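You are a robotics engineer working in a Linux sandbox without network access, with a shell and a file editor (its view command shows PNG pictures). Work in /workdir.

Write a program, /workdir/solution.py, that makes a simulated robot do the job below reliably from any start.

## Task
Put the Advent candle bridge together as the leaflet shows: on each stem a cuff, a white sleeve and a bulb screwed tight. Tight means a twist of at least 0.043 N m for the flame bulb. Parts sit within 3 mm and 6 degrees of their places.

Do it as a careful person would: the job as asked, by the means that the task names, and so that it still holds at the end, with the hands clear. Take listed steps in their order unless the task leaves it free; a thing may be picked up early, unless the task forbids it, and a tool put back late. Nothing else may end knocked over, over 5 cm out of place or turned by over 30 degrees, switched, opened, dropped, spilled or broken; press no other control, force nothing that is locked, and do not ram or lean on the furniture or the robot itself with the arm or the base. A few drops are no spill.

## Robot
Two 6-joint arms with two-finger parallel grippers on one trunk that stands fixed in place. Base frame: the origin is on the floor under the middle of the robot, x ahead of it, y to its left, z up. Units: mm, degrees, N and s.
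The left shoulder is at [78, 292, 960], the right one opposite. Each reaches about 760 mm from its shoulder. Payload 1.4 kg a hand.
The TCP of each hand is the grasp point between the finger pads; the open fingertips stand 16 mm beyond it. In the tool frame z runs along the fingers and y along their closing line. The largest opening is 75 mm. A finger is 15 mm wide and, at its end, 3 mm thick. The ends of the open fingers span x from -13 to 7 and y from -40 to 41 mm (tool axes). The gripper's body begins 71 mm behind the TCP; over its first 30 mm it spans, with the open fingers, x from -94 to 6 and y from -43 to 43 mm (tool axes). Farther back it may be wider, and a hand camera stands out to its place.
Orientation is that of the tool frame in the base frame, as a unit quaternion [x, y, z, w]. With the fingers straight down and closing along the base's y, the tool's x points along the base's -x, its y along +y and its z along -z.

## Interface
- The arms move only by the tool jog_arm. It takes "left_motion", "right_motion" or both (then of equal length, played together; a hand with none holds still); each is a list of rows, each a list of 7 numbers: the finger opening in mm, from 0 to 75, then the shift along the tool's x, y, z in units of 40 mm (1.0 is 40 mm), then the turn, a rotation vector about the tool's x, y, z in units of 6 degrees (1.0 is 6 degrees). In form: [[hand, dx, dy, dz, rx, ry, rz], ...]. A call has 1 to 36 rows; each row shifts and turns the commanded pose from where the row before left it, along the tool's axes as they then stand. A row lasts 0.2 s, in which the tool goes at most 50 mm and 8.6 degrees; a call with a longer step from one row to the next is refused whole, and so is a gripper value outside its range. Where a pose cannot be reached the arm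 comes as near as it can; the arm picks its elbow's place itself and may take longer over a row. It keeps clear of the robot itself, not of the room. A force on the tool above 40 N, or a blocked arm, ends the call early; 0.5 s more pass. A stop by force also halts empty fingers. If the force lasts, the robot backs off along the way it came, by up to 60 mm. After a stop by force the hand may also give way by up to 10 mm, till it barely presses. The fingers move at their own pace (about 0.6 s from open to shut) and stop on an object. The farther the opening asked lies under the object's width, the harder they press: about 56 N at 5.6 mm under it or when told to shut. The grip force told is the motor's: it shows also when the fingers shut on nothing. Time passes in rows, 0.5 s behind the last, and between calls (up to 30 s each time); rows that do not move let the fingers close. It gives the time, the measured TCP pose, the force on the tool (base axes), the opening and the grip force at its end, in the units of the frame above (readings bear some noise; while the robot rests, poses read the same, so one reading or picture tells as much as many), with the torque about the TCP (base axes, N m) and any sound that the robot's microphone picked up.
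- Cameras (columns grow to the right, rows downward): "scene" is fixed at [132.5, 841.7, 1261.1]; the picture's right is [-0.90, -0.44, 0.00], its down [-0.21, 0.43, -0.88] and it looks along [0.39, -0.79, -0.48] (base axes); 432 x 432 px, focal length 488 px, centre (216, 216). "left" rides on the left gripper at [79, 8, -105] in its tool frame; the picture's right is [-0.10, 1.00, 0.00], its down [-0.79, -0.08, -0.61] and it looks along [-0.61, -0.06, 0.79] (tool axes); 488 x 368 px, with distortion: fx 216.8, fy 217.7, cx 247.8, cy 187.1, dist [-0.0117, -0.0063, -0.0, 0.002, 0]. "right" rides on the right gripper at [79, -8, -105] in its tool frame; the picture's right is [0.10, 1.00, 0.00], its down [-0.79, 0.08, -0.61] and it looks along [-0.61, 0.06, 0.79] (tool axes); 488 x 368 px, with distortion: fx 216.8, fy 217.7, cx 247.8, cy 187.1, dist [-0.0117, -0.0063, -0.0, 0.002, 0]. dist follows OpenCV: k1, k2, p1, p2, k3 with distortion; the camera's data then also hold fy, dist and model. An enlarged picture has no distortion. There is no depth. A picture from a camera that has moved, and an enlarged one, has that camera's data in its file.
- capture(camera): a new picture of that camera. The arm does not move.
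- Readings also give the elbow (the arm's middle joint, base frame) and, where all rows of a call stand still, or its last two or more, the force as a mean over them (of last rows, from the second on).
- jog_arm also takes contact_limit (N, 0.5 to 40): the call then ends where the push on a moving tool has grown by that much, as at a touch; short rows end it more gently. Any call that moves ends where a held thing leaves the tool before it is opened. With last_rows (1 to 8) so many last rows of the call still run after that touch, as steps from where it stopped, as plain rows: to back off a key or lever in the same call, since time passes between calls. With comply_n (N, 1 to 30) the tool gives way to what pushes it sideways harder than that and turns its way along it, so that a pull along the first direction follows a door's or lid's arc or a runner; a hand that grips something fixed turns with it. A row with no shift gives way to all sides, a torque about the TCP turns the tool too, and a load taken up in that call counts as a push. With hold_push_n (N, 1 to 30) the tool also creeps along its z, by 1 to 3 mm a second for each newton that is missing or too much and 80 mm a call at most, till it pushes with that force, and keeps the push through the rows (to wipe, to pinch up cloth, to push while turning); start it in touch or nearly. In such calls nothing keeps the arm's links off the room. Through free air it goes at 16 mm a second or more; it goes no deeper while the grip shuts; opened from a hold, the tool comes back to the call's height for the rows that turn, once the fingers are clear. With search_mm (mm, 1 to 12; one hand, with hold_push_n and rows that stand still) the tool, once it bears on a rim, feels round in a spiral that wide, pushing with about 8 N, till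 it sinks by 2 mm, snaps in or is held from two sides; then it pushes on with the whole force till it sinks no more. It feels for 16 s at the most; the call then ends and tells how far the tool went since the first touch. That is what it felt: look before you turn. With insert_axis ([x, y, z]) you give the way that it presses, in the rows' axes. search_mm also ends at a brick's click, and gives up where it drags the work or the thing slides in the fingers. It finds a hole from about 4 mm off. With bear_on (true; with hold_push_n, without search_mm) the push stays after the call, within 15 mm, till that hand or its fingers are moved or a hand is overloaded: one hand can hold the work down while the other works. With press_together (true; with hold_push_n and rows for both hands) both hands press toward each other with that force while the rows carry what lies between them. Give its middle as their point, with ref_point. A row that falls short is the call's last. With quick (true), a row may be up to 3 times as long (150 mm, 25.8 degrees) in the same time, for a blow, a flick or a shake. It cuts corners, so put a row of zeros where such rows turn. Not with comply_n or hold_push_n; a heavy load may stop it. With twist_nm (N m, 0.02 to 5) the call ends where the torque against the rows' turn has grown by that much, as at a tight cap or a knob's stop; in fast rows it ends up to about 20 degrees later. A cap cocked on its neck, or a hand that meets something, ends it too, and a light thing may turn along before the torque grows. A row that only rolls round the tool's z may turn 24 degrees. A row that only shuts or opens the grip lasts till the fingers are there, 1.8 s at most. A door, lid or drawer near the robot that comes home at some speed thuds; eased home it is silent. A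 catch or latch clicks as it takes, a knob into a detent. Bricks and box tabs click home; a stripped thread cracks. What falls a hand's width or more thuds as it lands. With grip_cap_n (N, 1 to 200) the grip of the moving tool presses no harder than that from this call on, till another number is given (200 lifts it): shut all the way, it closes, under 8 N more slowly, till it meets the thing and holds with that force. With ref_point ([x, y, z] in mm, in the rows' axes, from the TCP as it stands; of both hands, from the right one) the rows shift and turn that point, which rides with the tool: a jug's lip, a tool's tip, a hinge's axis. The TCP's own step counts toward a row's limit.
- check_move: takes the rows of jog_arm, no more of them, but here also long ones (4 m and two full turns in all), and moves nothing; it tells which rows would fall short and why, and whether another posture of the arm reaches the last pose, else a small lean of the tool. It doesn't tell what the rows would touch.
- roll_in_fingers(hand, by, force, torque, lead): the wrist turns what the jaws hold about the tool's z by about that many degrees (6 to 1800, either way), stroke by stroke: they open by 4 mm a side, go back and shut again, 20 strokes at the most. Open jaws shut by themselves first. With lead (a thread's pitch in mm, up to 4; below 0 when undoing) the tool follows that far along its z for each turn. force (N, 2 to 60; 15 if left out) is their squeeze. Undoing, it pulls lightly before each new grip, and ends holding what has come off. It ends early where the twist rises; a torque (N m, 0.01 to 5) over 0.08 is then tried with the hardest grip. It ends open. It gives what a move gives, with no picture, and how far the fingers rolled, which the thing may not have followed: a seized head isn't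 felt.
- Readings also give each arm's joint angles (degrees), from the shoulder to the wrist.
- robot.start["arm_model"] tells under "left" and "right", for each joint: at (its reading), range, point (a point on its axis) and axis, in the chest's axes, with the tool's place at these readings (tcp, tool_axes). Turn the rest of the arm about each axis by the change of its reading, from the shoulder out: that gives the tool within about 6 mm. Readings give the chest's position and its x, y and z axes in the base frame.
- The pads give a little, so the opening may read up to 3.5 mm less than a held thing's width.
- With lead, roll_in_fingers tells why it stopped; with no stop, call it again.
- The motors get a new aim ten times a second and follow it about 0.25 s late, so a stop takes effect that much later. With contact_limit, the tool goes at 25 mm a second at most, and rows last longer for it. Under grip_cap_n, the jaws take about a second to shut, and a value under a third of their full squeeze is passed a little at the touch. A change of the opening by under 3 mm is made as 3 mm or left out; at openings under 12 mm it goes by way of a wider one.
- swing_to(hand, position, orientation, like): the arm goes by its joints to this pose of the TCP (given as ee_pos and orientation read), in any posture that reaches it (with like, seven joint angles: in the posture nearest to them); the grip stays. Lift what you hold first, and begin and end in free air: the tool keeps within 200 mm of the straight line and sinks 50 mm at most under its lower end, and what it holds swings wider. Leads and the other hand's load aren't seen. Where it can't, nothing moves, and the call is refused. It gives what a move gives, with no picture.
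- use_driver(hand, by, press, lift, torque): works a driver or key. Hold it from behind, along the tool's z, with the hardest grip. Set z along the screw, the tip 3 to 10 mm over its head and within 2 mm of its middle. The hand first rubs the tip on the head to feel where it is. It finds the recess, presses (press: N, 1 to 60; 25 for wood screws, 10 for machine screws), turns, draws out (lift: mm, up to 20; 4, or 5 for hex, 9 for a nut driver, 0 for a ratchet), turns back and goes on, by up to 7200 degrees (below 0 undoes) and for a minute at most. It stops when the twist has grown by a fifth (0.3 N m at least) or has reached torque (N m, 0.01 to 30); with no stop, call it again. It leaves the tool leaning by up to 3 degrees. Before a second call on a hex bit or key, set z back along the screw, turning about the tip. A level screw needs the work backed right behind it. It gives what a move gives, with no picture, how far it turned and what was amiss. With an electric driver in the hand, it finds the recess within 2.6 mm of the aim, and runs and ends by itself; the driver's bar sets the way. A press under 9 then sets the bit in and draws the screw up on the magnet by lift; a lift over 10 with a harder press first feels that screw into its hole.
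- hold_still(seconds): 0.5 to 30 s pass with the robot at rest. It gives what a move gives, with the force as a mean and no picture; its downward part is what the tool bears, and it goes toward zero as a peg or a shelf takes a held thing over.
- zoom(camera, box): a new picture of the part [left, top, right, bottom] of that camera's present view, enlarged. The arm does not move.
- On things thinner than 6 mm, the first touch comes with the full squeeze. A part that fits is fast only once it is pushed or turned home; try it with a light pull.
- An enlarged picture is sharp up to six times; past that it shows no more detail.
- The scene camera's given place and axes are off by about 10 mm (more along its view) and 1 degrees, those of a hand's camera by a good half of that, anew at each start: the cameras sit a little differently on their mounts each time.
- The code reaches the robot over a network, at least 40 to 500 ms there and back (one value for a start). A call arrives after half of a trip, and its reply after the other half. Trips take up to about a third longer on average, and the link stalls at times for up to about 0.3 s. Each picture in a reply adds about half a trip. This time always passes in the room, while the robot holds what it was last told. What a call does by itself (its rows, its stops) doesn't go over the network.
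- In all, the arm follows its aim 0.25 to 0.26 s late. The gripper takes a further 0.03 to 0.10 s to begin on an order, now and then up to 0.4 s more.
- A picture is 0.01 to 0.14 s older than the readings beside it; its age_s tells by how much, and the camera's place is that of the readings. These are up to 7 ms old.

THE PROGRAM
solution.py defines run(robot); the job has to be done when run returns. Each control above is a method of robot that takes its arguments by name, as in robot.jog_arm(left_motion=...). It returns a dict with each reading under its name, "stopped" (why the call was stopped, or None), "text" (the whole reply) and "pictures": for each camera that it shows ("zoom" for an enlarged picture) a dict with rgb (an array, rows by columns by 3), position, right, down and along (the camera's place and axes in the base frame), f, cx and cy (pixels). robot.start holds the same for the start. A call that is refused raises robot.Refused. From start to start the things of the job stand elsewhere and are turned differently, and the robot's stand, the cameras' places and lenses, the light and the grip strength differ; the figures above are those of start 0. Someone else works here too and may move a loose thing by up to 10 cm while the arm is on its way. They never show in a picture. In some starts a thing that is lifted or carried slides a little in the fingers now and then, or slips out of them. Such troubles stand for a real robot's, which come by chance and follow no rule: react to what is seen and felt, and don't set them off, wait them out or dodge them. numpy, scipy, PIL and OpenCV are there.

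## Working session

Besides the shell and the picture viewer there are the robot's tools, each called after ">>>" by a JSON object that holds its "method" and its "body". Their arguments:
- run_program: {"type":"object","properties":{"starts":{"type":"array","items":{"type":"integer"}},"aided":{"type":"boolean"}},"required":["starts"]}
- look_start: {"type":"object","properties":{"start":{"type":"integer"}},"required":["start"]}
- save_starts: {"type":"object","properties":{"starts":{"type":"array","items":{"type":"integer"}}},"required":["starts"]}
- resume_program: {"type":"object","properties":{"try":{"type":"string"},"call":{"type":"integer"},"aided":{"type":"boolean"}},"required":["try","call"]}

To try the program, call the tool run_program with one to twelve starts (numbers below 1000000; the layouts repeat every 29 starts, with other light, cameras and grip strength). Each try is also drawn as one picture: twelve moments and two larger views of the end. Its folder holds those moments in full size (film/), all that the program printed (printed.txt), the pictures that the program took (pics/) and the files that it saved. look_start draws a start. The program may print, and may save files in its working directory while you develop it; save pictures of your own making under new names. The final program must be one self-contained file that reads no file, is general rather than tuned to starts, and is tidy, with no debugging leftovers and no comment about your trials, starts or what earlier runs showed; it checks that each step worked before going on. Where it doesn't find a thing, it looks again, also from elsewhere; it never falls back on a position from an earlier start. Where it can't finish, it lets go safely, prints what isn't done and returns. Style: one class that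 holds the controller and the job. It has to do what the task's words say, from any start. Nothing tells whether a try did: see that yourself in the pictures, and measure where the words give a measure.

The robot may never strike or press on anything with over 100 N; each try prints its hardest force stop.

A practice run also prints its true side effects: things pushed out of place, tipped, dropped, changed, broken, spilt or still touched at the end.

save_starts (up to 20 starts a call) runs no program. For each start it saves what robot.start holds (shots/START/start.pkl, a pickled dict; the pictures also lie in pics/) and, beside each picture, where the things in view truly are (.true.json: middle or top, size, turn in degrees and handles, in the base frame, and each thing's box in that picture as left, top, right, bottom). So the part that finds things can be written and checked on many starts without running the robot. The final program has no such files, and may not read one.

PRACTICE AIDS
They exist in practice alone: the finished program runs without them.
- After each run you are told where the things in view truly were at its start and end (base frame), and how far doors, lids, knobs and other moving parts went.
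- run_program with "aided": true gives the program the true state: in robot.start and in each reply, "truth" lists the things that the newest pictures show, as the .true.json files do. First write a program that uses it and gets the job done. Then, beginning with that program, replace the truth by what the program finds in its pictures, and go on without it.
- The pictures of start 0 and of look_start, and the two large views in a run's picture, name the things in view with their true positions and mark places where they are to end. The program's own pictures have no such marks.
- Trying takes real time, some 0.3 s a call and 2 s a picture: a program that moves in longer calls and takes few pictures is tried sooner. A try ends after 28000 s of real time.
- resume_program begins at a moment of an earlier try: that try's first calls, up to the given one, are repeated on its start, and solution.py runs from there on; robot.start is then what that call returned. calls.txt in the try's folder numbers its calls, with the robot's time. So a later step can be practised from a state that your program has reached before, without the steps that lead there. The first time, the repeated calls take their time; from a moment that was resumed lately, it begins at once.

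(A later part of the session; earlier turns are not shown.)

>>> {"method": "run_program", "body": {"starts": [4,8,11,12,14,15,16,17,19,20,21,22], "aided": true}}

```text
start 4: the program ran to its end; ended at 2023 s after 891 calls; force stops 1, the hardest at 40 N; side effects: none; picture: runs/026_start4/film.png
truly, at the start (base frame, mm): stepped candle base middle [476.0, 66.0, 817.0], turned 131.0 degrees; candle cuff middle [415.0, 441.0, 755.0], turned 13.0 degrees; candle sleeve middle [583.0, 272.0, 783.0], turned -42.0 degrees; candle cuff middle [351.0, 435.0, 755.0], turned 96.0 degrees; candle sleeve middle [341.0, 296.0, 783.0], turned 131.0 degrees; candle cuff middle [405.0, 291.0, 755.0], turned -59.0 degrees; candle sleeve middle [639.0, 350.0, 766.0], turned 24.0 degrees; candle cuff middle [622.0, -315.0, 753.0], turned 73.0 degrees; candle sleeve middle [620.0, -171.0, 783.0], turned 55.0 degrees; candle cuff middle [427.0, -143.0, 755.0], turned -177.0 degrees; candle sleeve middle [433.0, -272.0, 783.0], turned -147.0 degrees; flame bulb middle [361.0, 344.0, 755.0], turned -115.0 degrees; flame bulb middle [633.0, 457.0, 747.0], turned -124.0 degrees; flame bulb middle [474.0, 488.0, 750.0], turned 133.0 degrees; flame bulb middle [414.0, -357.0, 747.0], turned -73.0 degrees; flame bulb middle [453.0, -329.0, 755.0], turned -160.0 degrees
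truly, at the end (base frame, mm): stepped candle base middle [428.0, 84.0, 817.0], turned 61.0 degrees; candle cuff middle [489.0, 191.0, 777.0], turned -106.0 degrees; candle sleeve middle [458.0, 138.0, 839.0], turned -41.0 degrees; candle cuff middle [459.0, 138.0, 797.0], turned 19.0 degrees; candle sleeve middle [489.0, 192.0, 819.0], turned -170.0 degrees; candle cuff middle [428.0, 83.0, 817.0], turned 90.0 degrees; candle sleeve middle [428.0, 84.0, 859.0], turned 42.0 degrees; candle cuff middle [398.0, 30.0, 797.0], turned 138.0 degrees; candle sleeve middle [398.0, 30.0, 839.0], turned 56.0 degrees; candle cuff middle [368.0, -24.0, 777.0], turned 80.0 degrees; candle sleeve middle [367.0, -24.0, 819.0], turned -53.0 degrees; flame bulb middle [367.0, -24.0, 872.0], turned 161.0 degrees; flame bulb middle [428.0, 84.0, 912.0], turned 100.0 degrees; flame bulb middle [397.0, 30.0, 892.0], turned -179.0 degrees; flame bulb middle [458.0, 138.0, 892.0], turned -118.0 degrees; flame bulb middle [489.0, 192.0, 872.0], turned -114.0 degrees
798 stopped in row 1 (left hand): the force on the tool passed its limit at 40 N (the readings are from after the stop); the commanded pose is now the measured one
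ALL SEATED
calls 891 mishaps 1 wall 2416 cpu 137

start 8: the program ran to its end; ended at 2063 s after 899 calls; force stops 0; side effects: none; picture: runs/026_start8/film.png
truly, at the start (base frame, mm): stepped candle base middle [470.0, -262.0, 817.0], turned -151.0 degrees; candle cuff middle [410.0, 159.0, 755.0], turned -50.0 degrees; candle sleeve middle [508.0, 213.0, 783.0], turned 85.0 degrees; candle cuff middle [588.0, 10.0, 752.0], turned 105.0 degrees; candle sleeve middle [654.0, 70.0, 751.0], turned -87.0 degrees; candle cuff middle [344.0, 76.0, 755.0], turned -83.0 degrees; candle sleeve middle [451.0, 256.0, 751.0], turned 1.0 degrees; candle cuff middle [396.0, -473.0, 755.0], turned 59.0 degrees; candle sleeve middle [566.0, -593.0, 783.0], turned -111.0 degrees; candle cuff middle [339.0, -600.0, 755.0], turned 50.0 degrees; candle sleeve middle [544.0, -430.0, 783.0], turned -105.0 degrees; flame bulb middle [529.0, -8.0, 748.0], turned -119.0 degrees; flame bulb middle [635.0, 106.0, 748.0], turned -51.0 degrees; flame bulb middle [558.0, 218.0, 755.0], turned 155.0 degrees; flame bulb middle [478.0, -612.0, 755.0], turned -90.0 degrees; flame bulb middle [304.0, -454.0, 748.0], turned -149.0 degrees
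truly, at the end (base frame, mm): stepped candle base middle [404.0, -181.0, 817.0], turned -80.0 degrees; candle cuff middle [403.0, -181.0, 817.0], turned 53.0 degrees; candle sleeve middle [383.0, -59.0, 819.0], turned 39.0 degrees; candle cuff middle [393.0, -120.0, 797.0], turned 113.0 degrees; candle sleeve middle [403.0, -181.0, 859.0], turned -12.0 degrees; candle cuff middle [425.0, -303.0, 777.0], turned -163.0 degrees; candle sleeve middle [414.0, -242.0, 839.0], turned -164.0 degrees; candle cuff middle [414.0, -242.0, 797.0], turned 53.0 degrees; candle sleeve middle [393.0, -120.0, 839.0], turned 7.0 degrees; candle cuff middle [382.0, -59.0, 777.0], turned 83.0 degrees; candle sleeve middle [425.0, -303.0, 819.0], turned -73.0 degrees; flame bulb middle [425.0, -303.0, 872.0], turned -162.0 degrees; flame bulb middle [404.0, -181.0, 912.0], turned -177.0 degrees; flame bulb middle [383.0, -59.0, 872.0], turned 118.0 degrees; flame bulb middle [414.0, -242.0, 892.0], turned -76.0 degrees; flame bulb middle [393.0, -120.0, 892.0], turned 147.0 degrees
ALL SEATED
calls 899 mishaps 0 wall 2493 cpu 145

start 11: the program ran to its end; ended at 1910 s after 899 calls; force stops 0; side effects: none; picture: runs/026_start11/film.png
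truly, at the start (base frame, mm): stepped candle base middle [447.0, 125.0, 817.0], turned -38.0 degrees; candle cuff middle [289.0, 529.0, 747.0], turned 19.0 degrees; candle sleeve middle [413.0, 428.0, 783.0], turned 18.0 degrees; candle cuff middle [267.0, 361.0, 751.0], turned -152.0 degrees; candle sleeve middle [482.0, 390.0, 783.0], turned 27.0 degrees; candle cuff middle [330.0, 319.0, 755.0], turned -86.0 degrees; candle sleeve middle [553.0, 400.0, 783.0], turned -67.0 degrees; candle cuff middle [536.0, -266.0, 755.0], turned -91.0 degrees; candle sleeve middle [468.0, -322.0, 783.0], turned -66.0 degrees; candle cuff middle [278.0, -310.0, 755.0], turned 104.0 degrees; candle sleeve middle [572.0, -140.0, 751.0], turned 108.0 degrees; flame bulb middle [381.0, 364.0, 755.0], turned 10.0 degrees; flame bulb middle [566.0, 505.0, 747.0], turned -159.0 degrees; flame bulb middle [351.0, 438.0, 755.0], turned 36.0 degrees; flame bulb middle [367.0, -101.0, 747.0], turned -106.0 degrees; flame bulb middle [541.0, -119.0, 748.0], turned -29.0 degrees
truly, at the end (base frame, mm): stepped candle base middle [399.0, 78.0, 817.0], turned -71.0 degrees; candle cuff middle [399.0, 78.0, 817.0], turned 101.0 degrees; candle sleeve middle [359.0, 195.0, 819.0], turned -23.0 degrees; candle cuff middle [419.0, 19.0, 797.0], turned 55.0 degrees; candle sleeve middle [379.0, 136.0, 839.0], turned -13.0 degrees; candle cuff middle [359.0, 195.0, 777.0], turned -29.0 degrees; candle sleeve middle [420.0, 19.0, 839.0], turned -128.0 degrees; candle cuff middle [379.0, 136.0, 797.0], turned -46.0 degrees; candle sleeve middle [441.0, -40.0, 819.0], turned -28.0 degrees; candle cuff middle [440.0, -39.0, 777.0], turned 69.0 degrees; candle sleeve middle [399.0, 78.0, 859.0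], turned -133.0 degrees; flame bulb middle [379.0, 136.0, 892.0], turned -116.0 degrees; flame bulb middle [420.0, 19.0, 892.0], turned -131.0 degrees; flame bulb middle [440.0, -39.0, 872.0], turned -125.0 degrees; flame bulb middle [359.0, 195.0, 872.0], turned 85.0 degrees; flame bulb middle [399.0, 78.0, 912.0], turned -45.0 degrees
ALL SEATED
calls 899 mishaps 0 wall 2339 cpu 138

start 12: the program ran to its end; ended at 1962 s after 915 calls; force stops 0; side effects: none; picture: runs/026_start12/film.png
truly, at the start (base frame, mm): stepped candle base middle [485.0, 36.0, 817.0], turned 8.0 degrees; candle cuff middle [452.0, 306.0, 755.0], turned 167.0 degrees; candle sleeve middle [387.0, 502.0, 783.0], turned -94.0 degrees; candle cuff middle [611.0, 439.0, 753.0], turned 23.0 degrees; candle sleeve middle [420.0, 428.0, 783.0], turned -18.0 degrees; candle cuff middle [340.0, 295.0, 755.0], turned -33.0 degrees; candle sleeve middle [505.0, 550.0, 751.0], turned -180.0 degrees; candle cuff middle [437.0, -153.0, 755.0], turned -64.0 degrees; candle sleeve middle [531.0, -146.0, 783.0], turned -151.0 degrees; candle cuff middle [317.0, -171.0, 747.0], turned 78.0 degrees; candle sleeve middle [511.0, -99.0, 783.0], turned -116.0 degrees; flame bulb middle [514.0, 374.0, 755.0], turned 88.0 degrees; flame bulb middle [625.0, 500.0, 748.0], turned 57.0 degrees; flame bulb middle [621.0, 361.0, 751.0], turned -88.0 degrees; flame bulb middle [406.0, -279.0, 755.0], turned 127.0 degrees; flame bulb middle [564.0, -264.0, 755.0], turned 1.0 degrees
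truly, at the end (base frame, mm): stepped candle base middle [428.0, 72.0, 817.0], turned 58.0 degrees; candle cuff middle [494.0, 176.0, 777.0], turned 177.0 degrees; candle sleeve middle [494.0, 176.0, 819.0], turned 93.0 degrees; candle cuff middle [395.0, 19.0, 797.0], turned 9.0 degrees; candle sleeve middle [362.0, -33.0, 819.0], turned -64.0 degrees; candle cuff middle [361.0, -33.0, 777.0], turned -178.0 degrees; candle sleeve middle [395.0, 19.0, 839.0], turned -135.0 degrees; candle cuff middle [461.0, 124.0, 797.0], turned -103.0 degrees; candle sleeve middle [461.0, 124.0, 839.0], turned -134.0 degrees; candle cuff middle [428.0, 71.0, 817.0], turned -96.0 degrees; candle sleeve middle [428.0, 72.0, 859.0], turned -138.0 degrees; flame bulb middle [494.0, 176.0, 872.0], turned 139.0 degrees; flame bulb middle [428.0, 72.0, 912.0], turned 98.0 degrees; flame bulb middle [461.0, 124.0, 892.0], turned 101.0 degrees; flame bulb middle [394.0, 19.0, 892.0], turned -19.0 degrees; flame bulb middle [361.0, -33.0, 872.0], turned -50.0 degrees
ALL SEATED
calls 915 mishaps 0 wall 2455 cpu 147

start 14: the program ran to its end; ended at 1896 s after 978 calls; force stops 0; side effects: none; picture: runs/026_start14/film.png
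truly, at the start (base frame, mm): stepped candle base middle [468.0, 47.0, 817.0], turned 103.0 degrees; candle cuff middle [520.0, 444.0, 755.0], turned -98.0 degrees; candle sleeve middle [601.0, 423.0, 783.0], turned 26.0 degrees; candle cuff middle [315.0, 385.0, 751.0], turned 180.0 degrees; candle sleeve middle [427.0, 378.0, 783.0], turned -126.0 degrees; candle cuff middle [321.0, 298.0, 751.0], turned -22.0 degrees; candle sleeve middle [427.0, 280.0, 783.0], turned 34.0 degrees; candle cuff middle [599.0, -282.0, 754.0], turned 26.0 degrees; candle sleeve middle [492.0, -322.0, 783.0], turned -147.0 degrees; candle cuff middle [396.0, -272.0, 755.0], turned -115.0 degrees; candle sleeve middle [505.0, -259.0, 783.0], turned -167.0 degrees; flame bulb middle [378.0, 335.0, 755.0], turned -143.0 degrees; flame bulb middle [373.0, 485.0, 747.0], turned 25.0 degrees; flame bulb middle [523.0, 371.0, 755.0], turned 48.0 degrees; flame bulb middle [587.0, -337.0, 755.0], turned -158.0 degrees; flame bulb middle [323.0, -138.0, 748.0], turned 88.0 degrees
truly, at the end (base frame, mm): stepped candle base middle [472.0, 48.0, 817.0], turned 101.0 degrees; candle cuff middle [496.0, -73.0, 777.0], turned -152.0 degrees; candle sleeve middle [472.0, 48.0, 859.0], turned -28.0 degrees; candle cuff middle [460.0, 109.0, 797.0], turned -100.0 degrees; candle sleeve middle [448.0, 170.0, 819.0], turned -165.0 degrees; candle cuff middle [448.0, 169.0, 777.0], turned 63.0 degrees; candle sleeve middle [461.0, 109.0, 839.0], turned 13.0 degrees; candle cuff middle [484.0, -13.0, 797.0], turned 17.0 degrees; candle sleeve middle [497.0, -74.0, 819.0], turned -117.0 degrees; candle cuff middle [473.0, 48.0, 817.0], turned -52.0 degrees; candle sleeve middle [485.0, -13.0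, 839.0], turned -149.0 degrees; flame bulb middle [496.0, -74.0, 872.0], turned -134.0 degrees; flame bulb middle [448.0, 169.0, 872.0], turned 104.0 degrees; flame bulb middle [460.0, 109.0, 892.0], turned -89.0 degrees; flame bulb middle [472.0, 48.0, 912.0], turned -129.0 degrees; flame bulb middle [484.0, -13.0, 892.0], turned 169.0 degrees
746 the bulb does not go onto its stem
ALL SEATED
calls 978 mishaps 1 wall 2409 cpu 140

start 15: the program ran to its end; ended at 1939 s after 878 calls; force stops 0; side effects: none; picture: runs/026_start15/film.png
truly, at the start (base frame, mm): stepped candle base middle [523.0, -166.0, 817.0], turned 19.0 degrees; candle cuff middle [419.0, 101.0, 753.0], turned 57.0 degrees; candle sleeve middle [338.0, 240.0, 751.0], turned -101.0 degrees; candle cuff middle [664.0, 303.0, 753.0], turned -108.0 degrees; candle sleeve middle [584.0, 162.0, 783.0], turned -9.0 degrees; candle cuff middle [465.0, 165.0, 755.0], turned -77.0 degrees; candle sleeve middle [617.0, 101.0, 783.0], turned -7.0 degrees; candle cuff middle [399.0, -345.0, 753.0], turned -35.0 degrees; candle sleeve middle [370.0, -481.0, 775.0], turned 95.0 degrees; candle cuff middle [499.0, -521.0, 755.0], turned 61.0 degrees; candle sleeve middle [558.0, -490.0, 783.0], turned -173.0 degrees; flame bulb middle [469.0, 307.0, 755.0], turned 130.0 degrees; flame bulb middle [428.0, 278.0, 755.0], turned -146.0 degrees; flame bulb middle [427.0, 220.0, 755.0], turned 180.0 degrees; flame bulb middle [482.0, -435.0, 755.0], turned -158.0 degrees; flame bulb middle [441.0, -374.0, 755.0], turned 164.0 degrees
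truly, at the end (base frame, mm): stepped candle base middle [384.0, -108.0, 817.0], turned 87.0 degrees; candle cuff middle [378.0, -231.0, 777.0], turned 131.0 degrees; candle sleeve middle [381.0, -169.0, 839.0], turned -98.0 degrees; candle cuff middle [388.0, -45.0, 797.0], turned 134.0 degrees; candle sleeve middle [388.0, -46.0, 839.0], turned -38.0 degrees; candle cuff middle [391.0, 16.0, 777.0], turned -81.0 degrees; candle sleeve middle [384.0, -108.0, 859.0], turned -32.0 degrees; candle cuff middle [381.0, -169.0, 797.0], turned -134.0 degrees; candle sleeve middle [378.0, -231.0, 819.0], turned 110.0 degrees; candle cuff middle [384.0, -107.0, 817.0], turned -76.0 degrees; candle sleeve middle [391.0, 16.0, 819.0], turned -97.0 degrees; flame bulb middle [384.0, -108.0, 912.0], turned -101.0 degrees; flame bulb middle [381.0, -169.0, 892.0], turned -148.0 degrees; flame bulb middle [378.0, -231.0, 872.0], turned -146.0 degrees; flame bulb middle [388.0, -46.0, 892.0], turned -114.0 degrees; flame bulb middle [391.0, 16.0, 872.0], turned -117.0 degrees
ALL SEATED
calls 878 mishaps 0 wall 2339 cpu 130

start 16: the program ran to its end; ended at 1767 s after 867 calls; force stops 0; side effects: none; picture: runs/026_start16/film.png
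truly, at the start (base frame, mm): stepped candle base middle [434.0, 42.0, 817.0], turned 175.0 degrees; candle cuff middle [317.0, 418.0, 755.0], turned -94.0 degrees; candle sleeve middle [435.0, 258.0, 783.0], turned -158.0 degrees; candle cuff middle [328.0, 363.0, 755.0], turned 171.0 degrees; candle sleeve middle [529.0, 379.0, 783.0], turned 12.0 degrees; candle cuff middle [470.0, 313.0, 755.0], turned 29.0 degrees; candle sleeve middle [573.0, 244.0, 775.0], turned -140.0 degrees; candle cuff middle [436.0, -347.0, 752.0], turned 163.0 degrees; candle sleeve middle [533.0, -222.0, 783.0], turned 77.0 degrees; candle cuff middle [340.0, -313.0, 755.0], turned 39.0 degrees; candle sleeve middle [476.0, -152.0, 783.0], turned -165.0 degrees; flame bulb middle [516.0, 426.0, 755.0], turned 169.0 degrees; flame bulb middle [289.0, 479.0, 748.0], turned 33.0 degrees; flame bulb middle [451.0, 382.0, 755.0], turned 116.0 degrees; flame bulb middle [381.0, -143.0, 755.0], turned 36.0 degrees; flame bulb middle [436.0, -234.0, 755.0], turned 101.0 degrees
truly, at the end (base frame, mm): stepped candle base middle [415.0, 61.0, 817.0], turned -134.0 degrees; candle cuff middle [416.0, 61.0, 817.0], turned -106.0 degrees; candle sleeve middle [502.0, 150.0, 819.0], turned -172.0 degrees; candle cuff middle [458.0, 106.0, 797.0], turned 163.0 degrees; candle sleeve middle [415.0, 61.0, 859.0], turned -75.0 degrees; candle cuff middle [502.0, 150.0, 777.0], turned -4.0 degrees; candle sleeve middle [459.0, 105.0, 839.0], turned -126.0 degrees; candle cuff middle [372.0, 16.0, 797.0], turned -29.0 degrees; candle sleeve middle [372.0, 16.0, 839.0], turned 127.0 degrees; candle cuff middle [329.0, -28.0, 777.0], turned 34.0 degrees; candle sleeve middle [330.0, -28.0,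 819.0], turned -136.0 degrees; flame bulb middle [372.0, 16.0, 892.0], turned 145.0 degrees; flame bulb middle [329.0, -28.0, 872.0], turned 111.0 degrees; flame bulb middle [458.0, 105.0, 892.0], turned 148.0 degrees; flame bulb middle [501.0, 150.0, 872.0], turned -24.0 degrees; flame bulb middle [415.0, 61.0, 912.0], turned -168.0 degrees
ALL SEATED
calls 867 mishaps 0 wall 2203 cpu 123

start 17: the program ran to its end; ended at 1987 s after 988 calls; force stops 1, the hardest at 40 N; side effects: none; picture: runs/026_start17/film.png
truly, at the start (base frame, mm): stepped candle base middle [486.0, -16.0, 817.0], turned -68.0 degrees; candle cuff middle [597.0, 314.0, 755.0], turned -81.0 degrees; candle sleeve middle [522.0, 409.0, 783.0], turned 131.0 degrees; candle cuff middle [371.0, 371.0, 755.0], turned 61.0 degrees; candle sleeve middle [604.0, 366.0, 783.0], turned 68.0 degrees; candle cuff middle [317.0, 279.0, 751.0], turned 93.0 degrees; candle sleeve middle [567.0, 412.0, 783.0], turned 13.0 degrees; candle cuff middle [574.0, -344.0, 755.0], turned 13.0 degrees; candle sleeve middle [499.0, -282.0, 783.0], turned -143.0 degrees; candle cuff middle [469.0, -429.0, 755.0], turned -100.0 degrees; candle sleeve middle [403.0, -316.0, 783.0], turned -103.0 degrees; flame bulb middle [370.0, 260.0, 755.0], turned 65.0 degrees; flame bulb middle [414.0, 186.0, 747.0], turned 51.0 degrees; flame bulb middle [510.0, 257.0, 755.0], turned -68.0 degrees; flame bulb middle [583.0, -395.0, 755.0], turned 162.0 degrees; flame bulb middle [312.0, -425.0, 747.0], turned -142.0 degrees
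truly, at the end (base frame, mm): stepped candle base middle [396.0, -35.0, 817.0], turned -66.0 degrees; candle cuff middle [395.0, -35.0, 817.0], turned -161.0 degrees; candle sleeve middle [370.0, 21.0, 839.0], turned 116.0 degrees; candle cuff middle [370.0, 21.0, 797.0], turned 26.0 degrees; candle sleeve middle [396.0, -36.0, 859.0], turned 39.0 degrees; candle cuff middle [345.0, 78.0, 777.0], turned 158.0 degrees; candle sleeve middle [421.0, -92.0, 839.0], turned -40.0 degrees; candle cuff middle [420.0, -92.0, 797.0], turned 67.0 degrees; candle sleeve middle [446.0, -149.0, 819.0], turned -123.0 degrees; candle cuff middle [446.0, -148.0, 777.0], turned -121.0 degrees; candle sleeve middle [346.0, 78.0, 819.0], turned -60.0 degrees; flame bulb middle [396.0, -35.0, 912.0], turned -99.0 degrees; flame bulb middle [370.0, 21.0, 892.0], turned -154.0 degrees; flame bulb middle [446.0, -149.0, 872.0], turned -115.0 degrees; flame bulb middle [345.0, 78.0, 872.0], turned -102.0 degrees; flame bulb middle [421.0, -92.0, 892.0], turned -139.0 degrees
667 the bulb does not go onto its stem
720 stopped in row 21 (right hand): the force on the tool passed its limit at 40 N (the readings are from after the stop); the commanded pose is now the measured one
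ALL SEATED
calls 988 mishaps 2 wall 2513 cpu 142

start 19: the program ran to its end; ended at 1923 s after 869 calls; force stops 0; side effects: none; picture: runs/026_start19/film.png
truly, at the start (base frame, mm): stepped candle base middle [528.0, 82.0, 817.0], turned -67.0 degrees; candle cuff middle [405.0, 454.0, 755.0], turned 101.0 degrees; candle sleeve middle [501.0, 420.0, 783.0], turned -118.0 degrees; candle cuff middle [340.0, 299.0, 752.0], turned 152.0 degrees; candle sleeve middle [572.0, 257.0, 751.0], turned 2.0 degrees; candle cuff middle [614.0, 427.0, 752.0], turned -105.0 degrees; candle sleeve middle [536.0, 255.0, 751.0], turned -179.0 degrees; candle cuff middle [326.0, -298.0, 755.0], turned 67.0 degrees; candle sleeve middle [626.0, -246.0, 751.0], turned 85.0 degrees; candle cuff middle [435.0, -316.0, 755.0], turned 177.0 degrees; candle sleeve middle [542.0, -297.0, 783.0], turned -56.0 degrees; flame bulb middle [342.0, 484.0, 755.0], turned -168.0 degrees; flame bulb middle [528.0, 501.0, 755.0], turned -19.0 degrees; flame bulb middle [475.0, 286.0, 747.0], turned -53.0 degrees; flame bulb middle [322.0, -105.0, 755.0], turned 51.0 degrees; flame bulb middle [477.0, -142.0, 755.0], turned -178.0 degrees
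truly, at the end (base frame, mm): stepped candle base middle [402.0, 84.0, 817.0], turned -75.0 degrees; candle cuff middle [370.0, 204.0, 777.0], turned -175.0 degrees; candle sleeve middle [370.0, 204.0, 819.0], turned 151.0 degrees; candle cuff middle [386.0, 145.0, 797.0], turned 169.0 degrees; candle sleeve middle [402.0, 85.0, 859.0], turned -96.0 degrees; candle cuff middle [402.0, 84.0, 817.0], turned -122.0 degrees; candle sleeve middle [418.0, 25.0, 839.0], turned 151.0 degrees; candle cuff middle [417.0, 25.0, 797.0], turned 107.0 degrees; candle sleeve middle [386.0, 145.0, 839.0], turned -32.0 degrees; candle cuff middle [434.0, -36.0, 777.0], turned -7.0 degrees; candle sleeve middle [434.0, -35.0, 819.0], turned -6.0 degrees; flame bulb middle [433.0, -36.0, 872.0], turned -135.0 degrees; flame bulb middle [402.0, 84.0, 912.0], turned -131.0 degrees; flame bulb middle [418.0, 24.0, 892.0], turned -137.0 degrees; flame bulb middle [370.0, 204.0, 872.0], turned -92.0 degrees; flame bulb middle [386.0, 144.0, 892.0], turned -103.0 degrees
ALL SEATED
calls 869 mishaps 0 wall 2345 cpu 142

start 20: the program ran to its end; ended at 2027 s after 861 calls; force stops 0; side effects: none; picture: runs/026_start20/film.png
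truly, at the start (base frame, mm): stepped candle base middle [486.0, 34.0, 817.0], turned -170.0 degrees; candle cuff middle [623.0, 410.0, 751.0], turned -56.0 degrees; candle sleeve middle [389.0, 388.0, 783.0], turned 38.0 degrees; candle cuff middle [524.0, 395.0, 755.0], turned -72.0 degrees; candle sleeve middle [507.0, 192.0, 775.0], turned 34.0 degrees; candle cuff middle [333.0, 231.0, 755.0], turned 112.0 degrees; candle sleeve middle [580.0, 311.0, 783.0], turned 132.0 degrees; candle cuff middle [394.0, -216.0, 755.0], turned 125.0 degrees; candle sleeve middle [517.0, -235.0, 783.0], turned 144.0 degrees; candle cuff middle [337.0, -278.0, 752.0], turned -120.0 degrees; candle sleeve middle [556.0, -447.0, 751.0], turned 11.0 degrees; flame bulb middle [589.0, 182.0, 748.0], turned -125.0 degrees; flame bulb middle [340.0, 386.0, 755.0], turned 11.0 degrees; flame bulb middle [362.0, 439.0, 748.0], turned 112.0 degrees; flame bulb middle [407.0, -405.0, 755.0], turned 107.0 degrees; flame bulb middle [586.0, -365.0, 755.0], turned 179.0 degrees
truly, at the end (base frame, mm): stepped candle base middle [420.0, 13.0, 817.0], turned 109.0 degrees; candle cuff middle [381.0, 130.0, 777.0], turned -31.0 degrees; candle sleeve middle [381.0, 131.0, 819.0], turned 18.0 degrees; candle cuff middle [401.0, 71.0, 797.0], turned -74.0 degrees; candle sleeve middle [401.0, 72.0, 839.0], turned 6.0 degrees; candle cuff middle [420.0, 13.0, 817.0], turned 33.0 degrees; candle sleeve middle [440.0, -46.0, 839.0], turned 97.0 degrees; candle cuff middle [440.0, -46.0, 797.0], turned 75.0 degrees; candle sleeve middle [460.0, -105.0, 819.0], turned 131.0 degrees; candle cuff middle [460.0, -104.0, 777.0], turned 142.0 degrees; candle sleeve middle [421.0, 13.0, 859.0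], turned 72.0 degrees; flame bulb middle [420.0, 13.0, 912.0], turned -136.0 degrees; flame bulb middle [381.0, 130.0, 872.0], turned -114.0 degrees; flame bulb middle [440.0, -46.0, 892.0], turned 163.0 degrees; flame bulb middle [460.0, -105.0, 872.0], turned -24.0 degrees; flame bulb middle [400.0, 72.0, 892.0], turned -114.0 degrees
ALL SEATED
calls 861 mishaps 0 wall 2426 cpu 124

start 21: the program ran to its end; ended at 2394 s after 1093 calls; force stops 1, the hardest at 40 N; side effects: none; picture: runs/026_start21/film.png
truly, at the start (base frame, mm): stepped candle base middle [514.0, 32.0, 817.0], turned -158.0 degrees; candle cuff middle [578.0, 298.0, 755.0], turned -84.0 degrees; candle sleeve middle [453.0, 441.0, 783.0], turned 1.0 degrees; candle cuff middle [406.0, 414.0, 755.0], turned 177.0 degrees; candle sleeve middle [375.0, 203.0, 751.0], turned 179.0 degrees; candle cuff middle [559.0, 406.0, 755.0], turned -1.0 degrees; candle sleeve middle [422.0, 302.0, 783.0], turned 23.0 degrees; candle cuff middle [426.0, -200.0, 755.0], turned 29.0 degrees; candle sleeve middle [448.0, -309.0, 783.0], turned 138.0 degrees; candle cuff middle [647.0, -363.0, 751.0], turned -138.0 degrees; candle sleeve middle [637.0, -277.0, 783.0], turned 143.0 degrees; flame bulb middle [642.0, 399.0, 755.0], turned -158.0 degrees; flame bulb middle [680.0, 481.0, 748.0], turned 50.0 degrees; flame bulb middle [603.0, 213.0, 748.0], turned -110.0 degrees; flame bulb middle [556.0, -276.0, 755.0], turned -116.0 degrees; flame bulb middle [428.0, -362.0, 755.0], turned 110.0 degrees
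truly, at the end (base frame, mm): stepped candle base middle [442.0, 30.0, 817.0], turned -109.0 degrees; candle cuff middle [482.0, 147.0, 777.0], turned -117.0 degrees; candle sleeve middle [482.0, 147.0, 819.0], turned -79.0 degrees; candle cuff middle [462.0, 88.0, 797.0], turned 47.0 degrees; candle sleeve middle [462.0, 89.0, 839.0], turned 15.0 degrees; candle cuff middle [442.0, 30.0, 817.0], turned -59.0 degrees; candle sleeve middle [422.0, -29.0, 839.0], turned 29.0 degrees; candle cuff middle [423.0, -29.0, 797.0], turned 106.0 degrees; candle sleeve middle [402.0, -87.0, 819.0], turned -166.0 degrees; candle cuff middle [403.0, -87.0, 777.0], turned -8.0 degrees; candle sleeve middle [442.0, 30.0, 859.0], turned -178.0 degrees; flame bulb middle [462.0, 89.0, 892.0], turned -130.0 degrees; flame bulb middle [422.0, -29.0, 892.0], turned -46.0 degrees; flame bulb middle [442.0, 30.0, 912.0], turned -70.0 degrees; flame bulb middle [482.0, 147.0, 872.0], turned -127.0 degrees; flame bulb middle [402.0, -88.0, 872.0], turned -26.0 degrees
488 stopped in row 8 (right hand): the force on the tool passed its limit at 40 N (the readings are from after the stop); the commanded pose is now the measured one
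863 no bulb is within reach
907 no bulb is within reach
954 no bulb is within reach
969 no bulb is within reach
ALL SEATED
calls 1093 mishaps 5 wall 2675 cpu 235

start 22: the program ran to its end; ended at 1973 s after 891 calls; force stops 0; side effects: none; picture: runs/026_start22/film.png
truly, at the start (base frame, mm): stepped candle base middle [482.0, 97.0, 817.0], turned -137.0 degrees; candle cuff middle [352.0, 447.0, 755.0], turned 76.0 degrees; candle sleeve middle [462.0, 402.0, 783.0], turned -137.0 degrees; candle cuff middle [518.0, 296.0, 752.0], turned -167.0 degrees; candle sleeve middle [499.0, 431.0, 783.0], turned -47.0 degrees; candle cuff middle [333.0, 310.0, 747.0], turned -142.0 degrees; candle sleeve middle [646.0, 515.0, 751.0], turned 114.0 degrees; candle cuff middle [330.0, -97.0, 753.0], turned 49.0 degrees; candle sleeve middle [429.0, -183.0, 783.0], turned -45.0 degrees; candle cuff middle [556.0, -292.0, 755.0], turned 148.0 degrees; candle sleeve middle [600.0, -183.0, 783.0], turned 149.0 degrees; flame bulb middle [594.0, 307.0, 748.0], turned -127.0 degrees; flame bulb middle [551.0, 407.0, 755.0], turned 97.0 degrees; flame bulb middle [393.0, 512.0, 747.0], turned 86.0 degrees; flame bulb middle [428.0, -308.0, 748.0], turned -123.0 degrees; flame bulb middle [638.0, -137.0, 748.0], turned 31.0 degrees
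truly, at the end (base frame, mm): stepped candle base middle [415.0, 96.0, 817.0], turned -116.0 degrees; candle cuff middle [469.0, 208.0, 777.0], turned 77.0 degrees; candle sleeve middle [470.0, 208.0, 819.0], turned 155.0 degrees; candle cuff middle [442.0, 152.0, 797.0], turned -135.0 degrees; candle sleeve middle [389.0, 40.0, 839.0], turned -82.0 degrees; candle cuff middle [416.0, 96.0, 817.0], turned 27.0 degrees; candle sleeve middle [443.0, 152.0, 839.0], turned -139.0 degrees; candle cuff middle [389.0, 40.0, 797.0], turned -127.0 degrees; candle sleeve middle [362.0, -15.0, 819.0], turned 6.0 degrees; candle cuff middle [362.0, -15.0, 777.0], turned -74.0 degrees; candle sleeve middle [416.0, 96.0, 859.0], turned -165.0 degrees; flame bulb middle [415.0, 96.0, 912.0], turned -134.0 degrees; flame bulb middle [469.0, 208.0, 872.0], turned 153.0 degrees; flame bulb middle [362.0, -16.0, 872.0], turned 27.0 degrees; flame bulb middle [389.0, 40.0, 892.0], turned 138.0 degrees; flame bulb middle [442.0, 152.0, 892.0], turned 175.0 degrees
ALL SEATED
calls 891 mishaps 0 wall 2407 cpu 122
```

```bash
cd /workdir; awk '$1>=780 && $1<=815' runs/026_start4/log.txt | cut -c1-170; echo ------; awk '$1>=625 && $1<=745' runs/026_start17/log.txt | cut -c1-190; echo -----; awk '$1>=470 && $1<=505' runs/026_start21/log.txt | cut -c1-170
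```

```text
783     look 0 0.0 0 stray [ 0.  0. -0.] base [ 414.3   84.7 -119.8]
784     held 0.54 [ 6.9 -0.4  6.5] lean -51.0 side -1.2 taken [ 6.8 -0.6  4.7] -47.5 o 15.5
789   at [311.6 569.1 748.3]
789   choose 2 1.3 left bulb [311.6 569.1 748.3] slope 95 head -59 az -59 lean -35 open 28 
792     look 0 0.0 0 stray [ 0. -0.  0.] base [ 414.3   84.7 -119.8]
793   choose 2 1.4 left bulb [311.1 570.3 748.6] slope 91 head -59 az -59 lean -35 open 28 
798 !! Mishap: stopped in row 1 (left hand): the force on the tool passed its limit at 40 N (the readings are from after the stop); the commanded pose is now the measured
798 RECOVER
800   missing [0, 0, 0, 0] False
800   choose 2 1.3 left bulb [311.1 570.3 748.6] slope 91 head -59 az -59 lean -35 open 28 
803     look 0 0.0 0 stray [-0.  0. -0.] base [ 414.3   84.7 -119.8]
804   choose 2 1.3 left bulb [311.  570.7 748.6] slope 91 head -59 az -59 lean -35 open 28 
810     unsettled [1.7 0.8 3.1]
813     look 0 0.0 0 stray [ 0.  0. -0.] base [ 414.3   84.7 -119.8]
814     held 0.4 [-8.5  0.5  6.4] lean 60.6 side 0.9 taken [-9.2 -1.9  6.7] 56.8 o 15.9
814 MOUNT bulb 2 left az 6.0 lean 60 cost 0.6
------
628     look 1 0.87 591 stray [-0.7  0.   0.6] base [411.1 -30.4 -68.8]
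629     held 0.64 [ 5.6 -0.1  6.7] lean -50.3 side -0.3 taken [4.4 1.  5. ] -54.7 o 15.7
633     look 1 0.85 640 stray [-0.2  0.1  0.3] base [411.  -30.7 -68.8]
634     held 0.64 [ 6.7 -0.1  3.5] lean -53.5 side 0.0 taken [4.4 1.  5. ] -54.7 o 15.7
634   INSERT bulb lean -53 False tool [ 0.6 -0.2 -1.6] miss [-3.1 -2.1  4.9] across 2.4 along -5.7 true [-0.8  0.1 23. ] t0 Fz 4.8
638     unsettled [-2.4 -1.3 -7.7]
639     look 1 0.85 636 stray [-0.7  0.3  0.3] base [410.9 -30.7 -68.8]
640     held 0.52 [ 5.4 -0.4  5.2] lean -55.7 side -0.3 taken [4.4 1.  5. ] -54.7 o 15.7
644     unsettled [ 1.8  1.  -1.4]
646     look 1 0.84 566 stray [-0.3  0.1  0.3] base [410.6 -30.5 -68.8]
647     held 0.6 [ 7.8 -0.2  4.2] lean -50.9 side -0.2 taken [4.4 1.  5. ] -54.7 o 15.7
647   INSERT bulb lean -50 False tool [ 2.2 -1.3  2.1] miss [ 5.5 -0.1  8.6] across 8.1 along -6.3 true [ 5.2  0.1 26. ] t6 Fz 3.4
649     look 1 0.84 641 stray [-0.4  0.8  0.2] base [411.  -30.8 -68.8]
650     held 0.56 [ 8.2  0.9 -0.2] lean -54.6 side -0.4 taken [4.4 1.  5. ] -54.7 o 15.7
654     unsettled [1.1 1.5 1.9]
656     look 1 0.83 595 stray [-0.4  0.2  0.1] base [410.8 -30.4 -68.8]
657     held 0.53 [6.5 0.2 5.3] lean -53.0 side -1.5 taken [4.4 1.  5. ] -54.7 o 15.7
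657   INSERT bulb lean -53 False tool [ 2.7  2.4 -1.4] miss [10.6  7.  -2.3] across 11.1 along 6.5 true [11.2  8.1 17. ] t4 Fz 2.7
662     look 1 0.86 604 stray [-0.7 -0.1  0.5] base [410.6 -30.4 -68.9]
663     held 0.68 [ 6.  -0.3  6.7] lean -51.5 side -0.3 taken [4.4 1.  5. ] -54.7 o 15.7
666     look 1 0.87 628 stray [-0.3 -0.4  0.1] base [412.1 -29.6 -68.1]
667     held 0.64 [ 7.4 -0.3  4.7] lean -54.8 side -0.6 taken [4.4 1.  5. ] -54.7 o 15.7
667   INSERT bulb lean -54 False tool [ 2.3  1.2 -1.1] miss [-3.1 -2.2  4.9] across 2.1 along -5.8 true [ 0.2  0.5 23. ] t0 Fz 2.5
667 !! Mishap: the bulb does not go onto its stem
667 RECOVER
668   missing [0, 0, 0, 0] False
668 SET DOWN
671     look 1 0.85 327 stray [0.1 0.7 1.1] base [412.1 -29.2 -67.9]
672     held 0.52 [8.1 0.  5.2] lean -50.9 side -0.7 taken [4.4 1.  5. ] -54.7 o 15.7
677     unsettled [ 1.3 -0.6  0.9]
680   at [ 334.1 -157.7  748.5]
680   choose 1 1.2 right bulb [ 334.1 -157.7  748.5] slope 91 head 120 az -239 lean -35 open 28 
686     look 1 0.81 416 stray [-0.3 -0.2  0.4] base [412.3 -29.6 -67.7]
687   choose 1 1.6 right bulb [ 334.2 -165.2  748.4] slope 94 head 118 az -241 lean -35 open 28 
695     look 1 0.8 397 stray [-0.5  0.  -0.1] base [412.3 -29.6 -67.7]
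696     held 0.56 [-7.7 -0.1  4.3] lean 59.5 side 0.1 taken [-8.5  1.5  5. ] 59.5 o 16.0
696 MOUNT bulb 1 right az 78.0 lean 59 cost 0.5
700     look 1 0.86 283 stray [ 0.1 -0.1  0.4] base [412.4 -29.6 -67.7]
701     held 0.62 [-7.2 -0.3  4.1] lean 59.0 side -0.3 taken [-8.5  1.5  5. ] 59.5 o 16.0
704     look 1 0.87 342 stray [-0.4 -0.5 -0.6] base [412.3 -29.7 -67.7]
705     held 0.64 [-6.9 -0.4  3.9] lean 59.5 side 0.2 taken [-8.5  1.5  5. ] 59.5 o 16.0
709     look 1 0.88 371 stray [ 0.8 -0.9  0.6] base [411.  -30.5 -68.1]
710     held 0.57 [-8.2 -0.8  5.6] lean 58.6 side 0.5 taken [-8.5  1.5  5. ] 59.5 o 15.8
710   INSERT bulb lean 58 False tool [-1.6 -1.4 -5.3] miss [ 0.2  0.8 -1.6] across 1.6 along 0.9 true [ 0.2  0.5 23. ] t0 Fz 3.6
714     unsettled [ 0.3 -1.6 -1.2]
715     look 1 0.83 339 stray [-2.7 -4.2  5.5] base [410.8 -30.9 -67.8]
716     held 0.66 [-7.3  0.1  4.2] lean 57.1 side 0.8 taken [-8.5  1.5  5. ] 59.5 o 15.8
720 !! Mishap: stopped in row 21 (right hand): the force on the tool passed its limit at 40 N (the readings are from after the stop); the commanded pose is now the measured one
720 RECOVER
721   missing [0, 0, 0, 0] False
721 MOUNT bulb 1 right az 12.0 lean 57 cost 0.5
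724     look 1 0.8 407 stray [-4.6  3.7  6.8] base [410.6 -31.9 -67.5]
725     held 0.72 [-6.7  0.2  3. ] lean 59.9 side 1.2 taken [-8.5  1.5  5. ] 59.5 o 16.0
727     look 1 0.82 560 stray [-3.5  1.9  6.8] base [410.4 -33.5 -67. ]
728     held 0.7 [-6.6  0.5  3.5] lean 58.4 side 1.2 taken [-8.5  1.5  5. ] 59.5 o 16.0
734     look 1 0.91 592 stray [-0.6  0.3  0.8] base [407.1 -36.6 -65.9]
735     held 0.73 [-8.  -0.4  2.7] lean 56.6 side -1.3 taken [-8.5  1.5  5. ] 59.5 o 16.0
735   INSERT bulb lean 56 True tool [-4.2 -2.7 -3.4] miss [0.2 1.1 1.7] across 2.0 along 0.5 true [ 2.2  1.4 25. ] t3 Fz 2.4
739     look 1 0.86 426 stray [ 0.2  0.3 -1.2] base [407.5 -36.3 -65.4]
739   SEEN bulb 1 merit 1.69 h 22.7 true [ 0.2 -0.2 23. ] t0
739 SCREW 1
739     stroke left 10 10 -140 4.7
739     stroke right 20 100 -30 5.4
745     look 1 0.88 778 stray [-0.   0.4  0.4] base [408.  -36.  -65.3]
-----
473     unsettled [ 2.2 -0.8  1.4]
476     look 1 0.87 232 stray [-0.5  0.7  0.4] base [434.8  33.4  72.3]
477     held 0.61 [8.1 0.2 5.7] lean -56.2 side -0.9 taken [8.1 1.4 5.3] -56.2 o 15.9
477 MOUNT bulb 0 right az -78.0 lean -56 cost 2.1
480     look 1 0.84 466 stray [-0.6 -0.1  0.3] base [434.8  32.9  72.3]
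481     held 0.68 [8.3 0.  5.5] lean -55.9 side -0.7 taken [8.1 1.4 5.3] -56.2 o 15.9
483     look 1 0.86 479 stray [-0.7  0.1  0.3] base [435.   32.9  72.3]
484     held 0.71 [7.4 0.3 5.2] lean -56.1 side -0.8 taken [8.1 1.4 5.3] -56.2 o 15.9
488 !! Mishap: stopped in row 8 (right hand): the force on the tool passed its limit at 40 N (the readings are from after the stop); the commanded pose is now the measure
488 RECOVER
492     look 1 0.93 527 stray [-0.7  0.7  0.6] base [434.4  32.9  72.2]
492   SEEN bulb 0 merit 0.92 h 16.6 true [ -3.7  -9.1 122. ] t67
498     look 1 0.86 523 stray [ 0.   0.5 -0.5] base [434.9  32.3  72.1]
498   SEEN bulb 0 merit 0.66 h 17.2 true [ 150.3 -187.1 -100. ] t96
501     look 1 0.87 578 stray [-0.1  0.6 -0.7] base [434.9  31.7  72.2]
501   SEEN bulb 0 merit 0.00 h 23.0 true [ 150.3 -187.1 -100. ] t96
504     look 1 0.93 371 stray [ 0.3  0.1 -0.5] base [434.5  31.8  72.3]
504   SEEN bulb 0 merit 0.00 h 23.0 true [ 150.3 -187.1 -100. ] t96
504   missing [0, 0, 0, 1] False
504 MOUNT bulb 0 right az -78.0 lean -56 cost 2.1
```

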